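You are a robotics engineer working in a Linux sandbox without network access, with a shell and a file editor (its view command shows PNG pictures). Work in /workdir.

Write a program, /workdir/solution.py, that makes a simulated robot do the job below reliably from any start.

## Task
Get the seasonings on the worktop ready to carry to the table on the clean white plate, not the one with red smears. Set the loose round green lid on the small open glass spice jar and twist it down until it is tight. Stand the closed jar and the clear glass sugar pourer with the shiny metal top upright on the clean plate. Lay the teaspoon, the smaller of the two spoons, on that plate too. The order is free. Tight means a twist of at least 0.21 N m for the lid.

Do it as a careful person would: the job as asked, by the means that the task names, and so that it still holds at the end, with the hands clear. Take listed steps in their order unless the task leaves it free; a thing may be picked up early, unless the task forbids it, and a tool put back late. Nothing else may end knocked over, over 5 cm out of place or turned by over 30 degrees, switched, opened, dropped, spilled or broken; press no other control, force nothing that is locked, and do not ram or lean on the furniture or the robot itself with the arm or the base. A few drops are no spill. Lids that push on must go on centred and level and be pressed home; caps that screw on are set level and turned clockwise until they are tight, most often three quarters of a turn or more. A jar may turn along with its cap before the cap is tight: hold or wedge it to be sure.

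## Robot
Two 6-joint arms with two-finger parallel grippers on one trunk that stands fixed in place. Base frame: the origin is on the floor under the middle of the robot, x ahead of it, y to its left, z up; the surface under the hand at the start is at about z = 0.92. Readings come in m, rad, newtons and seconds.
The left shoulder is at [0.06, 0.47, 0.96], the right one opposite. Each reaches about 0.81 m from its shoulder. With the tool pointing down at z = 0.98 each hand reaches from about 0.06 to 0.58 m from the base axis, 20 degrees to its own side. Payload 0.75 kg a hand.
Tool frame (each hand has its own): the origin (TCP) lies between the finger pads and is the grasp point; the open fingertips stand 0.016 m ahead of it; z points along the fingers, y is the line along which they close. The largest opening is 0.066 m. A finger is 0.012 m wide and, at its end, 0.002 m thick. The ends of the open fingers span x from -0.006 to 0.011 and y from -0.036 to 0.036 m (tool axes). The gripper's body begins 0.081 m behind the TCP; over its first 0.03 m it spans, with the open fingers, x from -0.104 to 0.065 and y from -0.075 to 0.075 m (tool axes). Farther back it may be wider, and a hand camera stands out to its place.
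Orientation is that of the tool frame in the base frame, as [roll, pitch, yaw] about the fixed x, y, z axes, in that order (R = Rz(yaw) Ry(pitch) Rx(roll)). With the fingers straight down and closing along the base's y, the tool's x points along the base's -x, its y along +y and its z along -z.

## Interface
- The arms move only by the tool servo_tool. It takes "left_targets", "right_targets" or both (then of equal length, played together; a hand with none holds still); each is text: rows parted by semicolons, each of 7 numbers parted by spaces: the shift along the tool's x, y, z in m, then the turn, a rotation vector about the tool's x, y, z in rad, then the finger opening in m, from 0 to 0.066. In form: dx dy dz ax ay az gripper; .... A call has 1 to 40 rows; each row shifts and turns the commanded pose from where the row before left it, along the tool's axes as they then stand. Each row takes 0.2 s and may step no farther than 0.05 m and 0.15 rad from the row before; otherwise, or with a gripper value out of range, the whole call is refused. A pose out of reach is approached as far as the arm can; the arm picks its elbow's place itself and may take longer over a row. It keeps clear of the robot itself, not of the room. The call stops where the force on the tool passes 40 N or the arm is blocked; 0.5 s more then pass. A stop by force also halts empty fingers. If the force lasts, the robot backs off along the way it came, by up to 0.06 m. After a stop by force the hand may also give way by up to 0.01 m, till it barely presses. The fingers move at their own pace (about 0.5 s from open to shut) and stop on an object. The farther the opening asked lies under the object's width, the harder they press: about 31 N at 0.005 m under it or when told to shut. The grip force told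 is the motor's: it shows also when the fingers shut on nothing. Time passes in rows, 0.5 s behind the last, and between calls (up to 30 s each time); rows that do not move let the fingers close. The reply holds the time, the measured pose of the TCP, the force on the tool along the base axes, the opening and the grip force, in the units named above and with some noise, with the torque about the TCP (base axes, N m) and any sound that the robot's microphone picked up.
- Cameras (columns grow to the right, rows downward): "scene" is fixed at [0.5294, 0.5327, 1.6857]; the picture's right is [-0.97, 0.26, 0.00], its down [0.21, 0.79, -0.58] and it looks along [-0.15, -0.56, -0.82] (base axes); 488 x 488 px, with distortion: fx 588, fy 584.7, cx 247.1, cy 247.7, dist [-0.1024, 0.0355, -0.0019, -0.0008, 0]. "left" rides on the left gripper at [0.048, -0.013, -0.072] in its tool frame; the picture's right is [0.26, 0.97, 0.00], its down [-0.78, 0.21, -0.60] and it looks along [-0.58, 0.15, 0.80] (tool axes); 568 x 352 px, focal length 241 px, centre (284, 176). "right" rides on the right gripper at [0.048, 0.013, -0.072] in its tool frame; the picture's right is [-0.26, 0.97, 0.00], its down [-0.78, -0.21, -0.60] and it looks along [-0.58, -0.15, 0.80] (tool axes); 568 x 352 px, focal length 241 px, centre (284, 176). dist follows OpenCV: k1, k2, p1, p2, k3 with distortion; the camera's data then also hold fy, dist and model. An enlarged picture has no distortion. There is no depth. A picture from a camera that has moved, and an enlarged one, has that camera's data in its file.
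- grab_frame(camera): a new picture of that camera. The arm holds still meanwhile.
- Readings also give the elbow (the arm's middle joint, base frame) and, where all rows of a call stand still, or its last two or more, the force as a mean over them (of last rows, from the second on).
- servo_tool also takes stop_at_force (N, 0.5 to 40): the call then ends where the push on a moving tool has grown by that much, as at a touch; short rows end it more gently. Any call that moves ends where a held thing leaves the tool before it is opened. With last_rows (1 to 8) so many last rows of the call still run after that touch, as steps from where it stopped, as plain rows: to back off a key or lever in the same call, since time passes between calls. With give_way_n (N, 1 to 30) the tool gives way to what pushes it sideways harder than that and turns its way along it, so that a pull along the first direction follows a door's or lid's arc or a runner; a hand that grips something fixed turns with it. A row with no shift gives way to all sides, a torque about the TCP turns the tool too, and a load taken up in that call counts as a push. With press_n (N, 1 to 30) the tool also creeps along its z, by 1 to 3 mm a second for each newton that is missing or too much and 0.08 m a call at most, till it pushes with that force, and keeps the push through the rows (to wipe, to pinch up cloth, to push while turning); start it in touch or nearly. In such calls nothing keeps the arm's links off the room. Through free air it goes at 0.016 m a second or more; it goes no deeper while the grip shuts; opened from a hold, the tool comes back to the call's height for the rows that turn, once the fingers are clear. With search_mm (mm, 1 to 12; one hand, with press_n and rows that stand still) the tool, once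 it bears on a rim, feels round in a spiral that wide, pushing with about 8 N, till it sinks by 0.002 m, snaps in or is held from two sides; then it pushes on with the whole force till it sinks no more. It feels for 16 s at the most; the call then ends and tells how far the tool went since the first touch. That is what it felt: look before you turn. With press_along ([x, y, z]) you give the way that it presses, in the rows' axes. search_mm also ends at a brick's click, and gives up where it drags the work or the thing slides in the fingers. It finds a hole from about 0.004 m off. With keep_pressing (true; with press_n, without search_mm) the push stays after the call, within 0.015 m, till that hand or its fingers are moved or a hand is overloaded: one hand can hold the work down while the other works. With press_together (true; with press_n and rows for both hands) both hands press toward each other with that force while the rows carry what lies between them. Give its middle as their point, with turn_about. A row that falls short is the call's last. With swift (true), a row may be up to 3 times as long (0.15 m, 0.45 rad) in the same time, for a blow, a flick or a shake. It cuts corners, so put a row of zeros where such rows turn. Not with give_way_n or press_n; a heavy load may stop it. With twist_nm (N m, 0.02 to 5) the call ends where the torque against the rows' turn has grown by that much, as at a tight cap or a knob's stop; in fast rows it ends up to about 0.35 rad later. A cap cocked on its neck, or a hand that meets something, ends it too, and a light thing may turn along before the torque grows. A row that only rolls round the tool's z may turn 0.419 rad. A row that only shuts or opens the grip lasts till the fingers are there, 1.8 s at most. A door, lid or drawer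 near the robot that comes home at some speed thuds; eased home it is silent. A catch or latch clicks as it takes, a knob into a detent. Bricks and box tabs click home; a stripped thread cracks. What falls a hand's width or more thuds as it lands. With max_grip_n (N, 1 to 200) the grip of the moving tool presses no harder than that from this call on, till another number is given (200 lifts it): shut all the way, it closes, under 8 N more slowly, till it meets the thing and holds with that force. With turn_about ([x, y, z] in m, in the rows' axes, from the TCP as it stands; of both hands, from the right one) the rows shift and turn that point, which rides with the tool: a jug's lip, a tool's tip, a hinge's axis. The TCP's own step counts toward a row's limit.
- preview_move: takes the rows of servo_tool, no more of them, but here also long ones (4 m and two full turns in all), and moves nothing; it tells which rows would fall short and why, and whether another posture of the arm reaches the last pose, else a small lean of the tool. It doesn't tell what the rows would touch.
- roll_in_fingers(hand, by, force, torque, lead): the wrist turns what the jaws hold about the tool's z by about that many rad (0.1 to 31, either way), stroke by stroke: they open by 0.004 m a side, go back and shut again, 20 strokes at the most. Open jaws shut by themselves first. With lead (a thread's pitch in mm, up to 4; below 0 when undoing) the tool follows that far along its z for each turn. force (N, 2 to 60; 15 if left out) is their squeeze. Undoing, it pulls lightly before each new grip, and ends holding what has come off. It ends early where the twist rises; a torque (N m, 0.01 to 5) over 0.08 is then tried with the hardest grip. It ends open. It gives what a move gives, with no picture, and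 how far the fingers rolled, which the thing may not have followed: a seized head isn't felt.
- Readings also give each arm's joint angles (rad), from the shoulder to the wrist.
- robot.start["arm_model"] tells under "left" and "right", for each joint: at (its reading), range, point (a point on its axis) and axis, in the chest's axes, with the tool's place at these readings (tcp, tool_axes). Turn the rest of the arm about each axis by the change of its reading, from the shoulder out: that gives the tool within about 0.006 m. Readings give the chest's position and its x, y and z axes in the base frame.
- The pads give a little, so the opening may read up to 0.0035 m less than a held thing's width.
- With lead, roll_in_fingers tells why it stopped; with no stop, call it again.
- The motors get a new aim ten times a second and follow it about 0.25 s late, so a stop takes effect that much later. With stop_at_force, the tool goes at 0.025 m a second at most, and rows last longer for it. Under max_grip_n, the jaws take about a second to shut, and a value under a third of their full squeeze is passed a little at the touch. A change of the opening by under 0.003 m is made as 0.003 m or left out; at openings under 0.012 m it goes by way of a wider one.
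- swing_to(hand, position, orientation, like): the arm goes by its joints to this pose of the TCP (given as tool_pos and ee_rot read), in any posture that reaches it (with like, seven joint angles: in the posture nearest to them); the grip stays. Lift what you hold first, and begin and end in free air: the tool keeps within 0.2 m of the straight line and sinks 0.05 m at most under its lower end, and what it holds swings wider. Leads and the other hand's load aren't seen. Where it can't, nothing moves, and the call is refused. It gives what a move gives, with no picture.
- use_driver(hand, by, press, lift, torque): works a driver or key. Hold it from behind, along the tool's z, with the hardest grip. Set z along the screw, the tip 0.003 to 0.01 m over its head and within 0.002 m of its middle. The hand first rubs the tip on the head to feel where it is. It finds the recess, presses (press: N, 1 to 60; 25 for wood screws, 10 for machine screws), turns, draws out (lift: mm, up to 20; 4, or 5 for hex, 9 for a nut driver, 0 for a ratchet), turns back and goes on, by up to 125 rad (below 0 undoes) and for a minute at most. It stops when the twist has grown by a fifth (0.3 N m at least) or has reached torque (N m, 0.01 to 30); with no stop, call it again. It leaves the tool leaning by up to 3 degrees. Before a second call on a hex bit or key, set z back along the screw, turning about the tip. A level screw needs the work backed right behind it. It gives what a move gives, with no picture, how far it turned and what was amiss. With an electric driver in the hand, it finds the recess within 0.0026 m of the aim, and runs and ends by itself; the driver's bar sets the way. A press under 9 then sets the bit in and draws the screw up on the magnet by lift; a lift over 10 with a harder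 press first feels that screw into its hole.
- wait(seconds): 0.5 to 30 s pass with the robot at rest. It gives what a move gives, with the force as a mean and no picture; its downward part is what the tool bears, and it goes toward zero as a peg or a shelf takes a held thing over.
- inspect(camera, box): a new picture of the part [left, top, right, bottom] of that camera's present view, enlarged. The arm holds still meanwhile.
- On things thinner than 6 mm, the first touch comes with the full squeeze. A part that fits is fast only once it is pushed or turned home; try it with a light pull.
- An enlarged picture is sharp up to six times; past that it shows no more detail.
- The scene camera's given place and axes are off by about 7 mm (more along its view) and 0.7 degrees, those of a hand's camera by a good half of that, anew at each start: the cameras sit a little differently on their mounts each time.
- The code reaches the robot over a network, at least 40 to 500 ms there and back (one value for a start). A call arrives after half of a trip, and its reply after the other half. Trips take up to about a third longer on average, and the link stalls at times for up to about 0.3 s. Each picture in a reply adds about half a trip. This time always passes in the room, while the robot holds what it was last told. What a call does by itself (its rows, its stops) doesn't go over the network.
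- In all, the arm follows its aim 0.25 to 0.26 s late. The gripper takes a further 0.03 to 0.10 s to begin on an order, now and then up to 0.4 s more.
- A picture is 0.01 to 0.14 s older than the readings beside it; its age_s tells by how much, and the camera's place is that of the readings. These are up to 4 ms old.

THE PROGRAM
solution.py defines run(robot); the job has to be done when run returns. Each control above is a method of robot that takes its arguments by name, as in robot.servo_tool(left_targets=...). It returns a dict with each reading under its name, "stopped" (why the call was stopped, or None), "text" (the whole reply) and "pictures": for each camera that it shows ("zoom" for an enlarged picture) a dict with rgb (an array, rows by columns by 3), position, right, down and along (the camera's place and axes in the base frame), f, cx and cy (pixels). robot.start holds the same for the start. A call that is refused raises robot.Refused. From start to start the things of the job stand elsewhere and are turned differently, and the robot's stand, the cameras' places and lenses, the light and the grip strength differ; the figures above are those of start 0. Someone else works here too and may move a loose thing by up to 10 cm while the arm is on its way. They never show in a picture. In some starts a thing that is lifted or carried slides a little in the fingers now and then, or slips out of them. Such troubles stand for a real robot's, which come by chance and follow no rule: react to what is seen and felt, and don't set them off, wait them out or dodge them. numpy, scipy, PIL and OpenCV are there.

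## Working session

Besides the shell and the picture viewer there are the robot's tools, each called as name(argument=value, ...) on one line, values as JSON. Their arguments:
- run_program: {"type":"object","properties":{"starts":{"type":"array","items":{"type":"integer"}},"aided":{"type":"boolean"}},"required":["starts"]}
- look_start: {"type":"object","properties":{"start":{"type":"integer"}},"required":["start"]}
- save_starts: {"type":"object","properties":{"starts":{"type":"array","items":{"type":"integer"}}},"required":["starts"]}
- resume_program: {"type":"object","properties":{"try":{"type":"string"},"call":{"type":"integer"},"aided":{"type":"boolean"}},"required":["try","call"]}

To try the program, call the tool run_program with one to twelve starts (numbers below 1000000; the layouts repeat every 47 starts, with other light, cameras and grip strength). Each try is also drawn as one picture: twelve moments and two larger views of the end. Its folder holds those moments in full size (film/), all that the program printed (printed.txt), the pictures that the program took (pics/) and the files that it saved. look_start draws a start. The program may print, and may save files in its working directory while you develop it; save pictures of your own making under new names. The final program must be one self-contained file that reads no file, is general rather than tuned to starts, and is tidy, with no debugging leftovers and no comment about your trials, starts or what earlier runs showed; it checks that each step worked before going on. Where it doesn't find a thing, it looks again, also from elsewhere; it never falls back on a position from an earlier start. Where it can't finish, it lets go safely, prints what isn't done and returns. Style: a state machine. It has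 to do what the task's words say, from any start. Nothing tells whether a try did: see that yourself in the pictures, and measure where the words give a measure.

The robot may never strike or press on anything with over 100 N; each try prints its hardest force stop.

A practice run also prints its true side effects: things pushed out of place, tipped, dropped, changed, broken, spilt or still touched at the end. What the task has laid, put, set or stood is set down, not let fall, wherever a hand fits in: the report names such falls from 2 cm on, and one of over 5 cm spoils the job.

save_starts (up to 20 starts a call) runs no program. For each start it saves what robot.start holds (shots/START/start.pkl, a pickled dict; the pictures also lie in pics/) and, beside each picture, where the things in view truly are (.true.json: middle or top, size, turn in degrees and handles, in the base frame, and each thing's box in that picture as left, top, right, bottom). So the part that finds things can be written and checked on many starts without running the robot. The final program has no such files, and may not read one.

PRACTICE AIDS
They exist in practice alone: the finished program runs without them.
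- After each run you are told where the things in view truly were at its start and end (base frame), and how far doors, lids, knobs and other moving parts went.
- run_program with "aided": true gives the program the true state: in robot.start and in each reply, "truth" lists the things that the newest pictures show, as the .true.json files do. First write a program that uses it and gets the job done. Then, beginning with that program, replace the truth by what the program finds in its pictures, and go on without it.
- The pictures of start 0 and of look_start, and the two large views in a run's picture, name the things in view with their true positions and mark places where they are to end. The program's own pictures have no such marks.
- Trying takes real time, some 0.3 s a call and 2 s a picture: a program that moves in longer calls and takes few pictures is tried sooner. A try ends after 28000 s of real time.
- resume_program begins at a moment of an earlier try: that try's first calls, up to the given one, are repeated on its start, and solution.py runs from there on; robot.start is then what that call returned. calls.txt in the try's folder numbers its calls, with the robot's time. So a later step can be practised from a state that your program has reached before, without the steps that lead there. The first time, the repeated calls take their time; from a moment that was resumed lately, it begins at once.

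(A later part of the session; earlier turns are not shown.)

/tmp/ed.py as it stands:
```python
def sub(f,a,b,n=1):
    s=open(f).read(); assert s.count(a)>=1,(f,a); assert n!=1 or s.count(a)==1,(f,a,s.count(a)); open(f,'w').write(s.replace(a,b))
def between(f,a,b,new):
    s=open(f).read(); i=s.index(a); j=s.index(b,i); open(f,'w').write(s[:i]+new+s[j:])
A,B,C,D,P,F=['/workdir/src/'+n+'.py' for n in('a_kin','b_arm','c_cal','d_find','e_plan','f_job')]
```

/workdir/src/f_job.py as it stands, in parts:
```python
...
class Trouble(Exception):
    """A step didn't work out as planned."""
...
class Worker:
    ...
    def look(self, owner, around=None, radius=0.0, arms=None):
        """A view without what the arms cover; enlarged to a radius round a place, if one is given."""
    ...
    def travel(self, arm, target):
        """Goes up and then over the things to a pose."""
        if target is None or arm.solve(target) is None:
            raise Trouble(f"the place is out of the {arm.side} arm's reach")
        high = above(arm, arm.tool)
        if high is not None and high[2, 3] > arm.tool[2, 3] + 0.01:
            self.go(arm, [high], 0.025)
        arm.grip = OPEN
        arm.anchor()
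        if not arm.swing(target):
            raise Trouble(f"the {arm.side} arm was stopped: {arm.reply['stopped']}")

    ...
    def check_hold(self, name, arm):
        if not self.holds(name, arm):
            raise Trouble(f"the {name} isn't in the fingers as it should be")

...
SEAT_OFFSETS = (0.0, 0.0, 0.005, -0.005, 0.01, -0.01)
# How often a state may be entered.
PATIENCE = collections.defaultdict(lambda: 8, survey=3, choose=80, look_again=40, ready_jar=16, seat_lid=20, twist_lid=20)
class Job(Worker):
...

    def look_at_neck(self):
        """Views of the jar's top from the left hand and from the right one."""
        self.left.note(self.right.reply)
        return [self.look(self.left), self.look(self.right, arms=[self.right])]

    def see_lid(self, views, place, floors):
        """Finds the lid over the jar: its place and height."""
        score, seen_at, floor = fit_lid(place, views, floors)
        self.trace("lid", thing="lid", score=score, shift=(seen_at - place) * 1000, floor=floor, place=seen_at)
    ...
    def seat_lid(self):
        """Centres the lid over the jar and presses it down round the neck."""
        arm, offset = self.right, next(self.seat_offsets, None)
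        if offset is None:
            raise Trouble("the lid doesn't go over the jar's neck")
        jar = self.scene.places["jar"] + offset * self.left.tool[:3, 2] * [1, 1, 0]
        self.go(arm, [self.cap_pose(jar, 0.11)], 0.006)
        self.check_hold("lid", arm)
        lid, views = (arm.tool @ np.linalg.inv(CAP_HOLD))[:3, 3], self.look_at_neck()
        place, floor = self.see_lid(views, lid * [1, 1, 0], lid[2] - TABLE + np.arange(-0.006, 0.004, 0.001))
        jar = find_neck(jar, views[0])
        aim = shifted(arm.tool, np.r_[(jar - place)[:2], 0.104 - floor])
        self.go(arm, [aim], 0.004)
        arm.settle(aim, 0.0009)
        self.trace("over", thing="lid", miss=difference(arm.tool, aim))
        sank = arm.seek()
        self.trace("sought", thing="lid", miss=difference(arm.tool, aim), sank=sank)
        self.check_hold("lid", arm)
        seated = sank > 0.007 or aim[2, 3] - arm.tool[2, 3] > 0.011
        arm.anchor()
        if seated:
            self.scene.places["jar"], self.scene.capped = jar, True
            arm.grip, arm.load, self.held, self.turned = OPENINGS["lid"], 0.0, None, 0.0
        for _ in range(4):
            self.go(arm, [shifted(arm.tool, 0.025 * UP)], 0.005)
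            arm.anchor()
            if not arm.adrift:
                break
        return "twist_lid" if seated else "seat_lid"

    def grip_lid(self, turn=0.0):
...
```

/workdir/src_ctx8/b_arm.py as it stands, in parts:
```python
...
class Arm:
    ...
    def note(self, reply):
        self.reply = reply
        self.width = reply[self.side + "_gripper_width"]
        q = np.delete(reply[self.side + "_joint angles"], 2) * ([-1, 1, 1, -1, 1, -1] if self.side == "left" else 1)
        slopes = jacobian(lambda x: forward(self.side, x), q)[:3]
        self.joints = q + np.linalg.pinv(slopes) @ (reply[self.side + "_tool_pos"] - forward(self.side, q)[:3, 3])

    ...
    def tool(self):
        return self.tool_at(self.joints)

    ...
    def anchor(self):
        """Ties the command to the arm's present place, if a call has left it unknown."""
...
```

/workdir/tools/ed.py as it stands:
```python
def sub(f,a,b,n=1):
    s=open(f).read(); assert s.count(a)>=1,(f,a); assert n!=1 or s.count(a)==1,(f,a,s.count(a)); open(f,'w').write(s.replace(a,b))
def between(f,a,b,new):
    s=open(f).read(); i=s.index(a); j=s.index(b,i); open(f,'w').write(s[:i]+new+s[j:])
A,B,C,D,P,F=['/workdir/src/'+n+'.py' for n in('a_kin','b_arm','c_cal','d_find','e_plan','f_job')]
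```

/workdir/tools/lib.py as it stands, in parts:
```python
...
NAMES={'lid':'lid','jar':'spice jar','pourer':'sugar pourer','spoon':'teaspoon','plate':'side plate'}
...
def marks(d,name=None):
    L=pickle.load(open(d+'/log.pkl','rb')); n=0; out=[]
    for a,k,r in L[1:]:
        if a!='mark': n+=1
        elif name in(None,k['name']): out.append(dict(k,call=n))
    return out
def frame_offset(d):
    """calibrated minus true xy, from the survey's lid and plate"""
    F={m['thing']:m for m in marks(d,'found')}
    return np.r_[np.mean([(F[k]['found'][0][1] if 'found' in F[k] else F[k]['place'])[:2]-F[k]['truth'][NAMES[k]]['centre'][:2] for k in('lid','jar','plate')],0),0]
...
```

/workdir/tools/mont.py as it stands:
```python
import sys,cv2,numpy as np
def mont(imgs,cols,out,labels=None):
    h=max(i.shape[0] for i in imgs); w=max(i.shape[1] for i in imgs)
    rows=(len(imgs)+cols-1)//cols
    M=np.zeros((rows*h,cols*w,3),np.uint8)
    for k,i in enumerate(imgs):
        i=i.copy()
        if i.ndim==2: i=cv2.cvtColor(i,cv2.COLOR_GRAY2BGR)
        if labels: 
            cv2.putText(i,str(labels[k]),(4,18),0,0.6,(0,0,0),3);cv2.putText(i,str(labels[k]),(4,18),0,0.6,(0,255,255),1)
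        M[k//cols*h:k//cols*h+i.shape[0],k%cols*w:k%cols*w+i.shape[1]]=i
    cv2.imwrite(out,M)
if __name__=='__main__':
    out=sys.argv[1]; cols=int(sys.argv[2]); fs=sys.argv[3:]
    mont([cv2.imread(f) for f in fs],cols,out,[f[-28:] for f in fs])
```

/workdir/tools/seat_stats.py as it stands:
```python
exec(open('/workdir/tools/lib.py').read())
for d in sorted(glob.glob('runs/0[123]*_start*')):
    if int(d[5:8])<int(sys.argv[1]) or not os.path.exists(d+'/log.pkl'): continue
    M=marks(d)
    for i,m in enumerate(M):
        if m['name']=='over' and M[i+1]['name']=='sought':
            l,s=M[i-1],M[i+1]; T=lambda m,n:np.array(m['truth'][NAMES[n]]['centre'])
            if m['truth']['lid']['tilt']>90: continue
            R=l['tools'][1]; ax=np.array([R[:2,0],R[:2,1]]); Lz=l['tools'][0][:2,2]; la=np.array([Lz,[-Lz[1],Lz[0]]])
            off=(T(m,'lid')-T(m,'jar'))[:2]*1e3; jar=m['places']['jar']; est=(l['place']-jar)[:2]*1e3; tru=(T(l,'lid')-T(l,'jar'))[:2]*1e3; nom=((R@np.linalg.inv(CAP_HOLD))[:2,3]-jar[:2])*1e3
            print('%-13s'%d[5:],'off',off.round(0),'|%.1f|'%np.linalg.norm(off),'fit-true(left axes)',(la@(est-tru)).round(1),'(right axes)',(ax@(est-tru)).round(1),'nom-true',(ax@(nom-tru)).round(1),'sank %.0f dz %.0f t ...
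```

run_program(starts=[13,1,4,9,17,26], aided=true)

```text
start 13: the program ran to its end; ended at 639 s after 355 calls; force stops 0; side effects: none; picture: runs/029_start13/film.png
truly, at the start (base frame, m): teaspoon middle [0.315, -0.141, 0.927], turned -174.0 degrees; side plate middle [0.38, 0.176, 0.93], turned -172.0 degrees; spice jar middle [0.482, -0.275, 0.97], turned 105.0 degrees; sugar pourer middle [0.486, -0.134, 0.987], turned 2.0 degrees; spoon middle [0.35, 0.45, 0.929], turned -90.0 degrees; lid middle [0.43, -0.35, 0.929], turned -90.0 degrees; mug middle [0.565, 0.385, 0.967], turned -55.0 degrees; coffee tin lid middle [0.605, -0.245, 0.988], turned -90.0 degrees; dishwasher tablet middle [0.547, -0.342, 0.931], turned -86.0 degrees; worn scouring pad middle [0.572, 0.515, 0.926]; ground coffee tin middle [0.605, -0.245, 0.955], turned -90.0 degrees; dishwasher tablet middle [0.546, -0.383, 0.931], turned -96.0 degrees; tablet dish middle [0.565, -0.38, 0.934], turned -90.0 degrees; dishwasher tablet middle [0.585, -0.36, 0.931], turned -82.0 degrees; dishwasher tablet middle [0.582, -0.412, 0.931], turned -102.0 degrees; espresso cup middle [0.605, 0.29, 0.948], turned -140.0 degrees
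truly, at the end (base frame, m): teaspoon middle [0.315, -0.141, 0.927], turned -174.0 degrees; side plate middle [0.38, 0.176, 0.93], turned -172.0 degrees; spice jar middle [0.327, -0.075, 0.97], turned 130.0 degrees; sugar pourer middle [0.486, -0.134, 0.987], turned 2.0 degrees; spoon middle [0.35, 0.45, 0.929], turned -90.0 degrees; lid middle [0.439, -0.347, 0.929], turned -83.0 degrees
truly, parts that move: kettle switch turns from 0 (shut) to 14 (open) degrees: 0 at the start, 0 to 0 on the way, 0 at the end; kitchen scale tare button slides from 0 (shut) to 2 (open) mm: -0 at the start, -0 to -0 on the way, -0 at the end; kettle lid turns from 0 (shut) to 82 (open) degrees: -0 at the start, -0 to -0 on the way, -0 at the end; top drawer slides from 0 (shut) to 585 (open) mm: 0 at the start, 0 to 0 on the way, 0 at the end; left hot plate heat dial turns from 210 (shut) to 0 (open) degrees: 210 at the start, 210 to 210 on the way, 210 at the end; store cupboard drawer slides from 0 (shut) to 585 (open) mm: 0 at the start, 0 to 0 on the way, 0 at the end
In seat_lid: again.
In seat_lid: again.
In seat_lid: again.
In seat_lid: again.

start 1: the program ran to its end; ended at 583 s after 345 calls; force stops 0; side effects: none; picture: runs/029_start1/film.png
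truly, at the start (base frame, m): teaspoon middle [0.423, -0.038, 0.927], turned 7.0 degrees; side plate middle [0.369, 0.21, 0.93], turned -153.0 degrees; spice jar middle [0.491, -0.134, 0.97], turned -125.0 degrees; sugar pourer middle [0.602, 0.049, 0.987], turned 172.0 degrees; lid middle [0.43, -0.25, 0.929], turned -90.0 degrees; coffee tin lid middle [0.605, -0.145, 0.988], turned -90.0 degrees; dishwasher tablet middle [0.547, -0.242, 0.931], turned -86.0 degrees; mug middle [0.598, 0.175, 0.967], turned 155.0 degrees; tumbler middle [0.555, 0.295, 0.966], turned -90.0 degrees; dishwasher tablet middle [0.546, -0.283, 0.931], turned -96.0 degrees; ground coffee tin middle [0.605, -0.145, 0.955], turned -90.0 degrees; tablet dish middle [0.565, -0.28, 0.934], turned -90.0 degrees; dishwasher tablet middle [0.585, -0.26, 0.931], turned -82.0 degrees; dishwasher tablet middle [0.582, -0.312, 0.931], turned -102.0 degrees
truly, at the end (base frame, m): teaspoon middle [0.423, -0.038, 0.927], turned 7.0 degrees; side plate middle [0.369, 0.21, 0.93], turned -153.0 degrees; spice jar middle [0.332, -0.153, 0.97], turned -113.0 degrees; sugar pourer middle [0.602, 0.049, 0.987], turned 172.0 degrees; spoon middle [0.35, 0.55, 0.929], turned -90.0 degrees; lid middle [0.431, -0.248, 0.929], turned -101.0 degrees
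truly, parts that move: kitchen scale tare button slides from 0 (shut) to 2 (open) mm: -0 at the start, -0 to -0 on the way, -0 at the end; kettle lid turns from 0 (shut) to 82 (open) degrees: -0 at the start, -0 to -0 on the way, -0 at the end; kettle switch turns from 0 (shut) to 14 (open) degrees: 0 at the start, 0 to 0 on the way, 0 at the end; top drawer slides from 0 (shut) to 585 (open) mm: 0 at the start, 0 to 0 on the way, 0 at the end; left hot plate heat dial turns from 210 (shut) to 0 (open) degrees: 210 at the start, 210 to 210 on the way, 210 at the end; store cupboard drawer slides from 0 (shut) to 585 (open) mm: 0 at the start, 0 to 0 on the way, 0 at the end
In seat_lid: again.
In seat_lid: again.
In seat_lid: again.
In seat_lid: again.

start 4: the program ran to its end; ended at 689 s after 355 calls; force stops 0; side effects: none; picture: runs/029_start4/film.png
truly, at the start (base frame, m): teaspoon middle [0.39, -0.197, 0.927], turned -8.0 degrees; side plate middle [0.352, 0.153, 0.93], turned 95.0 degrees; spice jar middle [0.517, -0.233, 0.97], turned -145.0 degrees; sugar pourer middle [0.439, -0.088, 0.987], turned 64.0 degrees; spoon middle [0.35, 0.45, 0.929], turned -90.0 degrees; mug middle [0.565, 0.385, 0.967], turned -55.0 degrees; worn scouring pad middle [0.572, 0.515, 0.926]; lid middle [0.43, -0.35, 0.929], turned -90.0 degrees; espresso cup middle [0.605, 0.29, 0.948], turned -140.0 degrees; coffee tin lid middle [0.605, -0.245, 0.988], turned -90.0 degrees; dishwasher tablet middle [0.547, -0.342, 0.931], turned -86.0 degrees; tumbler middle [0.555, 0.195, 0.966], turned -90.0 degrees; ground coffee tin middle [0.605, -0.245, 0.955], turned -90.0 degrees; dishwasher tablet middle [0.546, -0.383, 0.931], turned -96.0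 degrees; tablet dish middle [0.565, -0.38, 0.934], turned -90.0 degrees; dishwasher tablet middle [0.585, -0.36, 0.931], turned -82.0 degrees
truly, at the end (base frame, m): teaspoon middle [0.39, -0.197, 0.927], turned -8.0 degrees; side plate middle [0.352, 0.153, 0.93], turned 95.0 degrees; spice jar middle [0.323, -0.103, 0.97], turned -88.0 degrees; sugar pourer middle [0.439, -0.088, 0.987], turned 64.0 degrees; spoon middle [0.35, 0.45, 0.929], turned -90.0 degrees; lid middle [0.42, -0.358, 0.929], turned -59.0 degrees
truly, parts that move: kettle switch turns from 0 (shut) to 14 (open) degrees: 0 at the start, 0 to 0 on the way, 0 at the end; kitchen scale tare button slides from 0 (shut) to 2 (open) mm: -0 at the start, -0 to -0 on the way, -0 at the end; kettle lid turns from 0 (shut) to 82 (open) degrees: -0 at the start, -0 to -0 on the way, -0 at the end; left hot plate heat dial turns from 210 (shut) to 0 (open) degrees: 210 at the start, 210 to 210 on the way, 210 at the end; top drawer slides from 0 (shut) to 585 (open) mm: 0 at the start, 0 to 0 on the way, 0 at the end; store cupboard drawer slides from 0 (shut) to 585 (open) mm: 0 at the start, 0 to 0 on the way, 0 at the end
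In seat_lid: again.
In seat_lid: again.
In seat_lid: again.
In seat_lid: again.

start 9: the program ran to its end; ended at 635 s after 360 calls; force stops 0; side effects: none; picture: runs/029_start9/film.png
truly, at the start (base frame, m): teaspoon middle [0.306, 0.001, 0.927], turned 170.0 degrees; side plate middle [0.363, 0.243, 0.93], turned 10.0 degrees; spice jar middle [0.457, -0.106, 0.97], turned 57.0 degrees; sugar pourer middle [0.545, 0.032, 0.987], turned 107.0 degrees; lid middle [0.43, -0.2, 0.929], turned -90.0 degrees; dishwasher tablet middle [0.547, -0.192, 0.931], turned -86.0 degrees; tumbler middle [0.555, 0.345, 0.966], turned -90.0 degrees; coffee tin lid middle [0.605, -0.095, 0.988], turned -90.0 degrees; mug middle [0.598, 0.225, 0.967], turned 155.0 degrees; dishwasher tablet middle [0.546, -0.233, 0.931], turned -96.0 degrees; tablet dish middle [0.565, -0.23, 0.934], turned -90.0 degrees; ground coffee tin middle [0.605, -0.095, 0.955], turned -90.0 degrees; dishwasher tablet middle [0.585, -0.21, 0.931], turned -82.0 degrees; dishwasher tablet middle [0.582, -0.262, 0.931], turned -102.0 degrees; spoon middle [0.35, 0.6, 0.929], turned -90.0 degrees; espresso cup middle [0.605, 0.44, 0.948], turned -140.0 degrees
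truly, at the end (base frame, m): teaspoon middle [0.306, 0.001, 0.927], turned 170.0 degrees; side plate middle [0.363, 0.243, 0.93], turned 10.0 degrees; spice jar middle [0.33, -0.18, 0.97], turned 63.0 degrees; sugar pourer middle [0.545, 0.032, 0.987], turned 107.0 degrees; lid middle [0.432, -0.198, 0.929], turned -90.0 degrees
truly, parts that move: kitchen scale tare button slides from 0 (shut) to 2 (open) mm: -0 at the start, -0 to -0 on the way, -0 at the end; top drawer slides from 0 (shut) to 585 (open) mm: 0 at the start, 0 to 0 on the way, 0 at the end; kettle switch turns from 0 (shut) to 14 (open) degrees: 0 at the start, 0 to 0 on the way, 0 at the end; kettle lid turns from 0 (shut) to 82 (open) degrees: -0 at the start, -0 to -0 on the way, -0 at the end; left hot plate heat dial turns from 210 (shut) to 0 (open) degrees: 210 at the start, 210 to 210 on the way, 210 at the end; right hot plate heat dial turns from 210 (shut) to 0 (open) degrees: 210 at the start, 210 to 210 on the way, 210 at the end; store cupboard drawer slides from 0 (shut) to 585 (open) mm: 0 at the start, 0 to 0 on the way, 0 at the end
In seat_lid: again.
In seat_lid: again.
In seat_lid: again.
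In seat_lid: again.

start 17: the program ran to its end; ended at 511 s after 354 calls; force stops 0; side effects: none; picture: runs/029_start17/film.png
truly, at the start (base frame, m): teaspoon middle [0.306, -0.177, 0.927], turned 135.0 degrees; side plate middle [0.342, 0.203, 0.93], turned -178.0 degrees; spice jar middle [0.483, -0.149, 0.97], turned 86.0 degrees; sugar pourer middle [0.569, -0.013, 0.987], turned 46.0 degrees; lid middle [0.43, -0.25, 0.929], turned -90.0 degrees; dishwasher tablet middle [0.547, -0.242, 0.931], turned -86.0 degrees; coffee tin lid middle [0.605, -0.145, 0.988], turned -90.0 degrees; tumbler middle [0.555, 0.295, 0.966], turned -90.0 degrees; mug middle [0.598, 0.175, 0.967], turned 155.0 degrees; dishwasher tablet middle [0.546, -0.283, 0.931], turned -96.0 degrees; ground coffee tin middle [0.605, -0.145, 0.955], turned -90.0 degrees; tablet dish middle [0.565, -0.28, 0.934], turned -90.0 degrees; dishwasher tablet middle [0.585, -0.26, 0.931], turned -82.0 degrees; dishwasher tablet middle [0.582, -0.312, 0.931], turned -102.0 degrees
truly, at the end (base frame, m): teaspoon middle [0.306, -0.177, 0.927], turned 135.0 degrees; side plate middle [0.342, 0.203, 0.93], turned -178.0 degrees; spice jar middle [0.386, -0.129, 0.97], turned 99.0 degrees; sugar pourer middle [0.569, -0.013, 0.987], turned 46.0 degrees; lid middle [0.426, -0.248, 0.929], turned -91.0 degrees; spoon middle [0.35, 0.55, 0.929], turned -90.0 degrees
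truly, parts that move: kitchen scale tare button slides from 0 (shut) to 2 (open) mm: -0 at the start, -0 to -0 on the way, -0 at the end; kettle switch turns from 0 (shut) to 14 (open) degrees: 0 at the start, 0 to 0 on the way, 0 at the end; top drawer slides from 0 (shut) to 585 (open) mm: 0 at the start, 0 to 0 on the way, 0 at the end; kettle lid turns from 0 (shut) to 82 (open) degrees: -0 at the start, -0 to -0 on the way, -0 at the end; left hot plate heat dial turns from 210 (shut) to 0 (open) degrees: 210 at the start, 210 to 210 on the way, 210 at the end
In seat_lid: again.
In seat_lid: again.
In seat_lid: again.
In seat_lid: again.

start 26: the program ran to its end; ended at 526 s after 343 calls; force stops 0; side effects: none; picture: runs/029_start26/film.png
truly, at the start (base frame, m): teaspoon middle [0.349, -0.018, 0.927], turned 0.0 degrees; side plate middle [0.348, 0.152, 0.93], turned -120.0 degrees; spice jar middle [0.503, -0.17, 0.97], turned -50.0 degrees; sugar pourer middle [0.642, -0.044, 0.987], turned -169.0 degrees; lid middle [0.43, -0.25, 0.929], turned -90.0 degrees; dishwasher tablet middle [0.547, -0.242, 0.931], turned -86.0 degrees; coffee tin lid middle [0.605, -0.145, 0.988], turned -90.0 degrees; mug middle [0.598, 0.175, 0.967], turned 155.0 degrees; dishwasher tablet middle [0.546, -0.283, 0.931], turned -96.0 degrees; tumbler middle [0.555, 0.295, 0.966], turned -90.0 degrees; ground coffee tin middle [0.605, -0.145, 0.955], turned -90.0 degrees; tablet dish middle [0.565, -0.28, 0.934], turned -90.0 degrees; dishwasher tablet middle [0.585, -0.26, 0.931], turned -82.0 degrees; dishwasher tablet middle [0.582, -0.312, 0.931], turned -102.0 degrees
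truly, at the end (base frame, m): teaspoon middle [0.349, -0.018, 0.927], turned 0.0 degrees; side plate middle [0.348, 0.152, 0.93], turned -120.0 degrees; spice jar middle [0.35, -0.177, 0.97], turned -45.0 degrees; sugar pourer middle [0.642, -0.044, 0.987], turned -169.0 degrees; lid middle [0.427, -0.25, 0.929], turned -91.0 degrees; spoon middle [0.35, 0.55, 0.929], turned -90.0 degrees
truly, parts that move: kitchen scale tare button slides from 0 (shut) to 2 (open) mm: -0 at the start, -0 to -0 on the way, -0 at the end; kettle lid turns from 0 (shut) to 82 (open) degrees: -0 at the start, -0 to -0 on the way, -0 at the end; kettle switch turns from 0 (shut) to 14 (open) degrees: 0 at the start, 0 to 0 on the way, 0 at the end; top drawer slides from 0 (shut) to 585 (open) mm: 0 at the start, 0 to 0 on the way, 0 at the end; left hot plate heat dial turns from 210 (shut) to 0 (open) degrees: 210 at the start, 210 to 210 on the way, 210 at the end
In seat_lid: again.
In seat_lid: again.
In seat_lid: again.
In seat_lid: again.
```

```bash
cd /workdir; cat > tools/after_stats.py <<'EOF'
exec(open('/workdir/tools/lib.py').read())
for d in sys.argv[1:]:
    M=marks(d)
    for i,m in enumerate(M):
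        if m['name']=='after':
            ov=M[i-1]; T=lambda m,n:np.array(m['truth'][NAMES[n]]['centre'])
            R=ov['tools'][1]; ax=np.array([R[:2,0],R[:2,1]])
            off=ax@(T(ov,'lid')-T(ov,'jar'))[:2]*1e3; o=ax@m['o'][:2]; dz=(m['tools'][1][2,3]-ov['tools'][1][2,3])*1e3
            print('%-10s'%d[9:],m['call'],'o',o.round(1),'true off',off.round(1),'tilt0',ov['truth']['lid']['tilt'],'| sank %.0f dz %.0f tilt %s z%.0f off'%(m['sank']*1e3,dz,m['truth']['lid']['tilt'],T(m,'lid')[2]*1e3-920),(ax@(T(m,'lid')-T(m,'jar'))[:2]*1e3).round(0),'| score %.2f floor %.0f shift'%(m['score'],m['floor']*1e3),(ax@m['shift'][:2]).round(1),'before %.2f'%M[i-2]['score'])
EOF
python3 tools/after_stats.py runs/029*
```

```text
start1     104 o [-5.5  0.6] true off [-8.2  0.3] tilt0 1 | sank 2 dz -7 tilt 6 z108 off [-9.  2.] | score 0.75 floor 98 shift [-6.3  1.7] before 0.94
start1     166 o [ 3.9 -0.1] true off [4.4 0.8] tilt0 1 | sank 8 dz -14 tilt 31 z102 off [5. 1.] | score 0.58 floor 94 shift [ 5. -1.] before 0.94
start1     232 o [-3.7  0.7] true off [-3.6  2.1] tilt0 0 | sank 1 dz -6 tilt 2 z108 off [-8. -3.] | score 0.72 floor 100 shift [-8.1 -2.9] before 0.95
start1     296 o [3.6 0.2] true off [ 4.1 -0.2] tilt0 0 | sank 11 dz -16 tilt 23 z100 off [3. 0.] | score 0.70 floor 92 shift [ 1.8 -0.4] before 0.94
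start13    104 o [-5.2  0.2] true off [-5.1  0.2] tilt0 1 | sank 14 dz -19 tilt 1 z98 off [-1. -1.] | score 0.77 floor 89 shift [-1.9  1.8] before 0.94
start13    170 o [-3.9 -0.1] true off [-5.3 -0.8] tilt0 1 | sank 10 dz -14 tilt 11 z100 off [-1.  0.] | score 0.74 floor 90 shift [0.2 0.6] before 0.92
start13    237 o [-5.1  0.8] true off [-6.3 -0.5] tilt0 0 | sank 3 dz -7 tilt 7 z108 off [-8.  3.] | score 0.56 floor 101 shift [-6.2  4.1] before 0.93
start13    304 o [-3.3  1.8] true off [-3.2  3.9] tilt0 0 | sank 5 dz -9 tilt 13 z107 off [-5.  4.] | score 0.44 floor 103 shift [-5.8  5.7] before 0.94
start17    106 o [-5.2  0.2] true off [-3.9  0.8] tilt0 0 | sank 12 dz -16 tilt 1 z98 off [0. 1.] | score 0.74 floor 91 shift [-0.1  0. ] before 0.90
start17    171 o [-2.5 -2.1] true off [-2.4 -1.6] tilt0 0 | sank 12 dz -16 tilt 2 z98 off [-2.  1.] | score 0.77 floor 90 shift [-2.   0.4] before 0.93
start17    236 o [4.8 1.1] true off [4.5 2.2] tilt0 1 | sank 7 dz -11 tilt 23 z105 off [ 8. -1.] | score 0.66 floor 96 shift [ 6.3 -0.5] before 0.92
start17    304 o [-2.5  0.7] true off [-4.1 -0.2] tilt0 0 | sank 9 dz -12 tilt 16 z101 off [-2. -1.] | score 0.62 floor 102 shift [0.4 1.1] before 0.92
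start26    100 o [ 3.2 -0.2] true off [2.2 0.4] tilt0 0 | sank 12 dz -17 tilt 2 z98 off [ 1. -1.] | score 0.71 floor 90 shift [ 2.4 -0.8] before 0.89
start26    162 o [-5.3 -0.1] true off [-6.3 -0.3] tilt0 1 | sank 12 dz -18 tilt 1 z98 off [ 1. -0.] | score 0.73 floor 90 shift [3.1 0.6] before 0.89
start26    224 o [ 3.8 -0.8] true off [ 2.9 -0.8] tilt0 0 | sank 12 dz -17 tilt 2 z98 off [ 1. -0.] | score 0.67 floor 90 shift [3.  0.3] before 0.88
start26    290 o [3.  0.4] true off [2.7 2.4] tilt0 1 | sank 12 dz -18 tilt 2 z98 off [ 1. -1.] | score 0.68 floor 90 shift [ 3.6 -2.2] before 0.88
start4     102 o [-4.5 -0.3] true off [-6.3 -0.4] tilt0 1 | sank 7 dz -12 tilt 33 z103 off [-9.  0.] | score 0.26 floor 102 shift [-6.2  2.4] before 0.92
start4     167 o [5.  1.5] true off [4.6 1.9] tilt0 1 | sank 11 dz -16 tilt 15 z101 off [ 2. -0.] | score 0.72 floor 93 shift [ 2.6 -1. ] before 0.87
start4     231 o [ 3.4 -0. ] true off [ 1.7 -1.5] tilt0 0 | sank 9 dz -13 tilt 12 z101 off [ 1. -0.] | score 0.73 floor 93 shift [2.  0.9] before 0.91
start4     302 o [3.4 2.1] true off [2.4 1.4] tilt0 0 | sank 12 dz -18 tilt 2 z98 off [ 1. -1.] | score 0.69 floor 90 shift [ 3.7 -2.1] before 0.86
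start9     106 o [-3.5  1.2] true off [-3.5  2.2] tilt0 1 | sank 12 dz -18 tilt 0 z97 off [-1.  0.] | score 0.79 floor 89 shift [ 0.9 -0.3] before 0.95
start9     172 o [3.5 1.2] true off [3.8 2. ] tilt0 1 | sank 11 dz -16 tilt 21 z101 off [ 3. -1.] | score 0.57 floor 90 shift [ 1.1 -2.6] before 0.94
start9     238 o [ 3.4 -1.4] true off [ 4.1 -0.2] tilt0 1 | sank 8 dz -14 tilt 19 z103 off [ 3. -1.] | score 0.69 floor 93 shift [ 1.  -1.3] before 0.95
start9     307 o [4.6 0.7] true off [ 4.1 -0.2] tilt0 1 | sank 12 dz -18 tilt 0 z98 off [0. 0.] | score 0.77 floor 90 shift [2. 2.] before 0.94
```

```bash
cd /workdir; python3 tools/seat_stats.py 16 2>&1 | grep -v '^029\|start.*029' | awk '{print $1, $0}' | sed -E 's/ fit-true.*sank/ sank/' | cut -d' ' -f2- | sort -t'k' -k2 | awk '{printf "%s\n",$0}' | head -90
```

```text
016_start19   off [-5. 10.] |11.2| sank -0 dz -4 tilt 0 z109
016_start19   off [-8.  8.] |11.3| sank -0 dz -4 tilt 2 z109
016_start19   off [-9.  8.] |12.0| sank -1 dz -4 tilt 4 z110
016_start19   off [-7.  8.] |10.6| sank -1 dz -5 tilt 3 z109
027_start7    off [1. 0.] |1.0| sank 0 dz -18 tilt 1 z98
016_start19   off [-5. 11.] |12.1| sank 0 dz -4 tilt 0 z109
016_start12   off [-1.  0.] |1.0| sank 1 dz -15 tilt 2 z98
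016_start25   off [ 1. -1.] |1.4| sank 1 dz -16 tilt 1 z98
021_start17   off [1. 1.] |1.4| sank 1 dz -16 tilt 1 z98
024_start33   off [0. 0.] |0.0| sank 1 dz -17 tilt 1 z98
020_start1    off [1. 1.] |1.4| sank 1 dz -18 tilt 1 z98
024_start34   off [ 1. -1.] |1.4| sank 1 dz -19 tilt 1 z98
020_start6    off [1. 0.] |1.0| sank 1 dz -20 tilt 3 z98
016_start19   off [-2. 10.] |10.2| sank 1 dz -4 tilt 1 z109
022_start28   off [-1. -1.] |1.4| sank 10 dz -15 tilt 4 z98
027_start35   off [2. 1.] |2.2| sank 10 dz -16 tilt 11 z100
022_start31   off [ 1. -1.] |1.4| sank 10 dz -16 tilt 6 z99
016_start26   off [ 2. -1.] |2.2| sank 11 dz -12 tilt 9 z100
021_start16   off [ 1. -1.] |1.4| sank 11 dz -14 tilt 0 z98
018_start19   off [ 0. -1.] |1.0| sank 11 dz -14 tilt 1 z98
024_start8    off [ 0. -2.] |2.0| sank 11 dz -14 tilt 2 z98
016_start22   off [ 1. -1.] |1.4| sank 11 dz -15 tilt 1 z98
020_start11   off [2. 0.] |2.0| sank 11 dz -15 tilt 1 z98
027_start12   off [ 1. -2.] |2.2| sank 11 dz -15 tilt 2 z98
022_start24   off [ 0. -2.] |2.0| sank 11 dz -16 tilt 2 z98
021_start15   off [-1.  1.] |1.4| sank 11 dz -17 tilt 1 z98
027_start39   off [1. 0.] |1.0| sank 11 dz -17 tilt 1 z98
024_start32   off [-3.  0.] |3.0| sank 11 dz -17 tilt 19 z99
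022_start27   off [0. 1.] |1.0| sank 11 dz -20 tilt 1 z98
024_start3    off [ 2. -1.] |2.2| sank 12 dz -14 tilt 0 z97
028_start22   off [ 2. -1.] |2.2| sank 12 dz -15 tilt 0 z98
021_start14   off [1. 0.] |1.0| sank 12 dz -17 tilt 1 z98
022_start23   off [1. 1.] |1.4| sank 12 dz -17 tilt 1 z98
021_start20   off [0. 1.] |1.0| sank 12 dz -17 tilt 2 z98
022_start29   off [0. 0.] |0.0| sank 12 dz -18 tilt 1 z98
024_start37   off [0. 1.] |1.0| sank 12 dz -19 tilt 2 z98
021_start18   off [1. 0.] |1.0| sank 13 dz -18 tilt 1 z98
027_start36   off [0. 1.] |1.0| sank 2 dz -17 tilt 1 z98
027_start38   off [0. 1.] |1.0| sank 2 dz -17 tilt 1 z98
018_start19   off [2. 1.] |2.2| sank 2 dz -18 tilt 3 z98
020_start9    off [ 0. -1.] |1.0| sank 2 dz -19 tilt 0 z97
020_start19   off [-1.  0.] |1.0| sank 2 dz -19 tilt 1 z98
016_start19   off [-4. 10.] |10.8| sank 2 dz -6 tilt 1 z109
018_start19   off [ 3. -8.] |8.5| sank 2 dz -6 tilt 5 z108
018_start19   off [-1.  0.] |1.0| sank 2 dz -7 tilt 2 z108
022_start27   off [0. 2.] |2.0| sank 2 dz -8 tilt 1 z109
016_start19   off [-11.   8.] |13.6| sank 3 dz -9 tilt 15 z107
016_start25   off [ 3. -2.] |3.6| sank 5 dz -7 tilt 19 z105
016_start25   off [-1. -1.] |1.4| sank 6 dz -9 tilt 3 z110
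028_start13   off [ 3. -2.] |3.6| sank 8 dz -10 tilt 35 z103
016_start13   off [3. 0.] |3.0| sank 9 dz -13 tilt 20 z100
020_start10   off [2. 0.] |2.0| sank 9 dz -14 tilt 25 z101
```

```bash
cd /workdir; cat > /tmp/e.py <<'EOF'
exec(open('/workdir/tools/ed.py').read())
between(F,'''        self.check_hold("lid", arm)
        seated = sank''','''        arm.anchor()
        if seated:''','''        self.check_hold("lid", arm)
        depth = max(sank, aim[2, 3] - arm.tool[2, 3] - 0.005)
        seated = depth > SEATED
''')
sub(F,'''                break
        return "twist_lid" if seated else "seat_lid"''','''                break
        if TIPPED < depth <= SEATED:
            raise Trouble("the lid has tipped in the fingers")
        return "twist_lid" if seated else "seat_lid"''')
sub(F,'''# How often a state may be entered.''','''# A lid that is pressed on sinks this far below the rim when it tips over the edge, and when it goes round the neck.
TIPPED, SEATED = 0.004, 0.0095
# How often a state may be entered.''')
sub(F,'''    def look_at_neck(self):
        """Views of the jar's top from the left hand and from the right one."""
        self.left.note(self.right.reply)
        return [self.look(self.left), self.look(self.right, arms=[self.right])]

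    def see_lid(self, views, place, floors):
        """Finds the lid over the jar: its place and height."""
''','''    def look_at_neck(self):
        """Views of the jar's top from the left hand and from the right one."""
        self.left.note(self.right.reply)
        return [self.look(self.left), self.look(self.right, arms=[self.right])]

    def see_lid(self, views, place, floors):
        """Finds the lid over the jar: its place and height."""
''')
EOF
python3 /tmp/e.py; python3 tools/tr.py runs/028_start0 | cut -c1-200 | head -70; cat tools/snapjob.py tools/ov.py
```

```text
0 0s state survey
     rv: pla 0.87 [2. 1.], jar 0.57 [3. 1.], pou 0.75 [3. 1.], lid 0.93 [3. 2.], spo 0.88 [3. 1.]
46 90s surveyed ok=True
46 90s state lay_spoon
46 90s plan spoon cost=0.69 left goal=[317. 223. 101.] p0.00
56 137s at grasp spoon miss=[ 0.3  0.2 -0.5 -0.2 -0.3 -0. ] err=[0.1 0.2]
57 138s shut spoon width=5.0 miss=[ 0.5  0.4 -0.9 -0.2 -0.1  0. ]
63 152s trouble 
63 152s state recover
70 166s state look_again
73 166s again plate score=0.779 shift=[-0.2  0.7  0. ] err=[-0.7  0.6] z10 tilt 0
76 166s again jar score=0.581 shift=[0.  1.7 0. ] err=[0.1 1.7] z50 tilt 0
79 166s again pourer score=0.752 shift=[0. 2. 0.] err=[0.  1.9] z67 tilt 0
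82 166s again lid score=0.947 shift=[0.2 1.2 0. ] err=[-0.   1.4] z9 tilt 0
85 166s again spoon score=0.256 shift=[ -70.9   97.9 4612. ] err=[-72.6  99.5] z20 tilt 9
85 166s state lay_spoon
85 166s plan spoon cost=2.727 left goal=[317. 224. 101.] p0.25
     rv: spo 0.17/2.4
94 189s at grasp spoon miss=[-0.1  0.9  0.2  0.2 -0.2 -0.1] err=[-72.6  99.5]
95 191s shut spoon width=0.0 miss=[-0.9  0.5 -0.   0.2 -0.2 -0.4]
95 191s trouble 
95 191s state recover
102 200s state look_again
105 200s again plate score=0.788 shift=[-0.2  0.   0. ] err=[-0.9  0.6] z10 tilt 0
108 200s again jar score=0.591 shift=[-0.3 -0.2  0. ] err=[-0.2  1.5] z50 tilt 0
111 200s again pourer score=0.755 shift=[-0.3 -0.6  0. ] err=[-0.3  1.3] z67 tilt 0
114 200s again lid score=0.952 shift=[-0.3 -0.3  0. ] err=[-0.3  1.1] z9 tilt 0
117 200s again spoon score=0.289 shift=[    2.4    24.2 -3040. ] err=[-70.2 123.7] z20 tilt 9
117 200s state lay_spoon
117 200s plan spoon cost=1.675 left goal=[317. 224. 101.] p0.00
     rv: spo 0.22/2.7, spo -0.07/2.9
125 217s state look_again
130 224s again spoon score=0.293 shift=[  1.   2. -16.] err=[-69.2 125.7] z20 tilt 9
130 224s state lay_spoon
130 224s plan spoon cost=1.632 left goal=[317. 224. 101.] p0.00
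     rv: spo 0.23/2.8, spo -0.07/2.9
138 233s state look_again
143 240s again spoon score=0.29 shift=[-0.9 -1.4 14. ] err=[-70.1 124.3] z20 tilt 9
143 240s state lay_spoon
143 240s plan spoon cost=1.661 left goal=[317. 224. 101.] p0.00
     rv: spo 0.23/2.7, spo -0.07/2.9
151 249s state look_again
156 256s again spoon score=0.296 shift=[  1.    1.5 -16. ] err=[-69.1 125.8] z20 tilt 9
156 256s state lay_spoon
156 256s plan spoon cost=1.63 left goal=[317. 224. 101.] p0.00
     rv: spo 0.22/2.8, spo -0.08/2.9
164 265s state look_again
169 272s again spoon score=0.287 shift=[-0.9 -1.4 14. ] err=[-70.  124.4] z20 tilt 9
169 272s state lay_spoon
169 272s plan spoon cost=1.659 left goal=[317. 224. 101.] p0.00
     rv: spo 0.23/2.7, spo -0.07/2.9
177 281s state look_again
182 287s again spoon score=0.289 shift=[  0.7   0.9 -16. ] err=[-69.3 125.3] z20 tilt 9
182 287s state lay_spoon
182 287s plan spoon cost=1.643 left goal=[317. 224. 101.] p0.00
     rv: spo 0.23/2.7, spo -0.06/2.9
190 296s moved spoon score=-0.055 new=0.488 shift=[  -8.   -83.5 3136. ]
190 296s state look_again
195 303s again spoon score=0.359 shift=[  78.4  -37.  -260. ] err=[1.1 4.8] z20 tilt 9
"""job_at(run, call): the job object as it was at a state mark"""
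exec(open('/workdir/tools/lib.py').read())
exec(open('/workdir/exp/rec.py').read()); exec(open('/workdir/exp/dev.py').read())
Worker.trace=lambda *a,**k: None
def job_at(d,call):
    M=[m for m in marks(d,'state') if m['call']<=call][-1]
    return restore(NS(Refused=Trouble,start=pickle.load(open('/workdir/shots/0/start.pkl','rb'))),base64.b64encode(M['snap']))
def chart_png(sc,f='/tmp/a.png'):
    im=np.zeros(SEARCH.shape+(3,),np.uint8); im[...,2]=255*(sc.crowding[...,0]>.199); im[...,0]=255*(sc.crowding[...,1]>.199)
    im=cv2.resize(im,None,fx=4,fy=4,interpolation=0)
    for x,y,r,t in sc.solids():
        c=SEARCH.cells([x,y])*4; cv2.circle(im,(int(c[1]),int(c[0])),int(r*1000),(0,255,0),1)
    cv2.imwrite(f,im[::-1,::-1])
"""python3 tools/ov.py RUN lo hi [call] : views of these calls with the outline of the things as the program had them at that call's last mark"""
exec(open('/workdir/tools/lib.py').read())
d,lo,hi=sys.argv[1],int(sys.argv[2]),int(sys.argv[3]); V=run_views(d,lo,hi); c=int(sys.argv[4]) if len(sys.argv)>4 else hi
m=[m for m in marks(d) if m['call']<=c][-1]; sc=Scene(); sc.places=dict(m['places'])
if 'place' in m and 'thing' in m: sc.places[m['thing']]=m['place']
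ims=[]
for n,v in V.items():
    im=shade(v)
    for name,pl in sc.places.items():
        fl=m.get('floor',0) if name==m.get('thing') and 'floor' in m else sc.floor(name,pl)
        O=[spoon_outline(sh,pl[None],0)[0] if name=='spoon' else round_outline(*sh,pl[None],v.eye-(TABLE+fl)*UP,0.0)[0] for c_,w,sh in PARTS[name]]
        for pts in O:
            for p in v.project(pts[0]+(TABLE+fl)*UP): cv2.circle(im,tuple(int(x) for x in p),2,(0,0,255),-1)
    ims.append(im)
mont(ims,3,'/tmp/a.png',list(V))
```

```bash
cd /workdir; python3 tools/ov.py runs/028_start0 83 85; cat exp/dev.py; python3 -c "
exec(open('/workdir/tools/lib.py').read())
for m in marks('runs/028_start0','again')[3:6]: print(m['call'],m['thing'],m['place'],m['truth']['teaspoon'],m['places'])
"
```

```text
import base64
def _state(self):
    side = lambda a: a and a.side
    def own(a): 
        d = {n: v for n, v in a.__dict__.items() if n not in ('robot', 'reply', 'plain_view')}
        v = a.plain_view; d['pv'] = v and dict(lens=v.lens, mount=v.mount, slack=v.slack, shape=v.clear.shape); return d
    return pickle.dumps(dict(scene=copy.deepcopy(self.scene.__dict__), own={o.side: own(o) for o in (self.camera, *self.arms)},
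        job={n: v for n, v in self.__dict__.items() if n not in ('robot', 'arms', 'left', 'right', 'camera', 'scene', 'held', 'lid_move')},
        lid_move=self.lid_move and dict(self.lid_move.__dict__, arm='right'),
        held=self.held and dict(self.held.__dict__, arm=self.held.arm.side)))
def _trace(self, what, **k):
    if what == 'state':
        try: k['snap'] = _state(self)
        except Exception as e: k['snap_error'] = str(e)
    k['truth'] = copy.deepcopy(self.robot.truth); k['tools'] = [a.tool for a in self.arms]; k['places'] = dict(self.scene.places)
    mark(what, **k)
Worker.trace = _trace
_look = Worker.look
def _logged_look(self, owner, *more, **kw):
    v = _look(self, owner, *more, **kw); LOG[-1][2]['view'] = dict(eye=v.eye, axes=v.axes, clear=np.packbits(v.clear > 0), wood=list(owner.wood), joints=v.joints); return v
Worker.look = _logged_look
def restore(robot, snap):
    s = pickle.loads(base64.b64decode(snap)); j = Job(robot)
    j.scene.__dict__.update(s['scene']); j.__dict__.update(s['job'])
    for o in (j.camera, *j.arms):
        d = s['own'][o.side]; pv = d.pop('pv'); o.__dict__.update(d)
        if o is not j.camera: o.note(robot.start)
        if pv: v = o.plain_view = View.__new__(View); v.__dict__.update(pv, owner=o, clear=np.ones(pv['shape']))
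    if s.get('lid_move'):
        j.lid_move = Move(0); j.lid_move.__dict__.update(s['lid_move']); j.lid_move.arm = j.right
    if s['held']:
        j.held = Move(0); j.held.__dict__.update(s['held']); j.held.arm = j.left if s['held']['arm'] == 'left' else j.right
    return j
82 lid [ 0.43 -0.25  0.  ] {'name': 'teaspoon', 'centre': [0.315, 0.193, 0.94], 'size': [0.14, 0.029, 0.014], 'yaw': 77.0, 'tilt': 9, 'foot_top_z': [0.923, 0.957], 'handles': [[0.31, 0.174, 0.942]]} {'plate': array([0.36, 0.23, 0.  ]), 'jar': array([ 0.46, -0.02,  0.  ]), 'pourer': array([0.57, 0.01, 0.  ]), 'spoon': array([0.32, 0.2 , 0.  ]), 'lid': array([ 0.43, -0.25,  0.  ])}
85 spoon [0.25 0.29 4.61] {'name': 'teaspoon', 'centre': [0.315, 0.193, 0.94], 'size': [0.14, 0.029, 0.014], 'yaw': 77.0, 'tilt': 9, 'foot_top_z': [0.923, 0.957], 'handles': [[0.31, 0.174, 0.942]]} {'plate': array([0.36, 0.23, 0.  ]), 'jar': array([ 0.46, -0.02,  0.  ]), 'pourer': array([0.57, 0.01, 0.  ]), 'spoon': array([0.32, 0.2 , 0.  ]), 'lid': array([ 0.43, -0.25,  0.  ])}
105 plate [0.36 0.23 0.  ] {'name': 'teaspoon', 'centre': [0.315, 0.193, 0.94], 'size': [0.14, 0.029, 0.014], 'yaw': 77.0, 'tilt': 9, 'foot_top_z': [0.923, 0.957], 'handles': [[0.31, 0.174, 0.942]]} {'plate': array([0.36, 0.23, 0.  ]), 'jar': array([ 0.46, -0.02,  0.  ]), 'pourer': array([0.57, 0.01, 0.  ]), 'spoon': array([0.25, 0.29, 4.61]), 'lid': array([ 0.43, -0.25,  0.  ])}
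```

View /tmp/a.png

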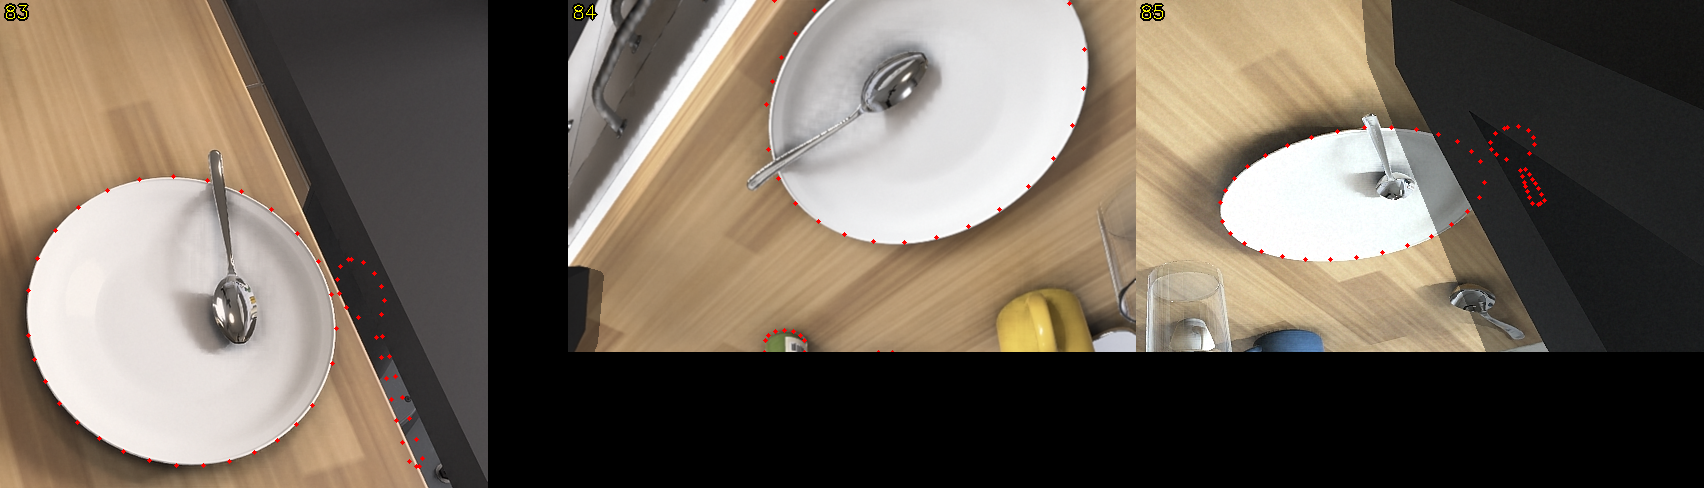

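```bash
cd /workdir; grep -n "floor" src/*.py | grep -v "^src/d_find\|lid\|cap_pose" ; python3 - <<'EOF'
exec(open('/workdir/tools/lib.py').read())
S=collections.defaultdict(list)
for d in sorted(glob.glob('runs/02[0-9]*_start*')):
    if not os.path.exists(d+'/log.pkl'): continue
    try: off=frame_offset(d)
    except Exception: continue
    for m in marks(d,'again'):
        t=m['truth'].get(NAMES[m['thing']]); e=np.linalg.norm(m['place'][:2]-off[:2]-t['centre'][:2])*1e3
        on='plate' in m['places'] and np.linalg.norm((m['place']-m['places']['plate'])[:2])<.1 and m['thing']!='plate'
        S[m['thing'],bool(on),e<10].append(m['score'])
for k in sorted(S): print(k,len(S[k]),np.percentile(S[k],[0,5,25,50,100]))
EOF
```

```text
src/c_cal.py:107:    def showing(self, colour, floor):
src/c_cal.py:109:        return self.colours["busy" if colour == "grey" and floor > 0.004 else colour]
src/e_plan.py:77:    def floor(self, name, place):
src/e_plan.py:89:        return pose([place[0], place[1], TABLE + self.floor(name, place)], rot_z(place[2]))
src/f_job.py:91:            place = refine(kind, place, clear, scene.floor(name, place))
src/f_job.py:92:            fits.append((match(kind, place[None], clear, 0.004, scene.floor(name, place))[0][0], place))
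src/f_job.py:101:            (score,), (seen,) = match(scene.looks(name), old[None], clear, 0.004, scene.floor(name, old))
src/f_job.py:311:        return pose([place[0], place[1], TABLE + floor], rot_z(self.right.azimuth(place) - self.stroke()[0] - turn)) @ CAP_HOLD
src/f_job.py:324:        return seen_at, floor
src/f_job.py:437:        aim = shifted(arm.tool, np.r_[(jar - place)[:2], 0.104 - floor])
src/f_job.py:469:        return floor < LID_HIGH
('jar', False, np.True_) 144 [0.49 0.57 0.6  0.63 0.82]
('jar', True, np.True_) 74 [0.59 0.62 0.66 0.7  0.78]
('lid', False, np.False_) 1 [-0. -0. -0. -0. -0.]
('lid', False, np.True_) 63 [0.4  0.59 0.84 0.93 0.97]
('plate', False, np.False_) 1 [0.21 0.21 0.21 0.21 0.21]
('plate', False, np.True_) 108 [0.44 0.5  0.66 0.75 0.89]
('pourer', False, np.True_) 76 [0.63 0.66 0.75 0.8  0.89]
('pourer', True, np.False_) 1 [0.35 0.35 0.35 0.35 0.35]
('pourer', True, np.True_) 62 [0.37 0.38 0.48 0.55 0.7 ]
('spoon', False, np.False_) 7 [0.26 0.27 0.29 0.29 0.3 ]
('spoon', False, np.True_) 50 [0.45 0.7  0.8  0.85 0.95]
('spoon', True, np.False_) 3 [0.25 0.25 0.28 0.32 0.65]
('spoon', True, np.True_) 103 [0.29 0.44 0.6  0.67 0.79]
```

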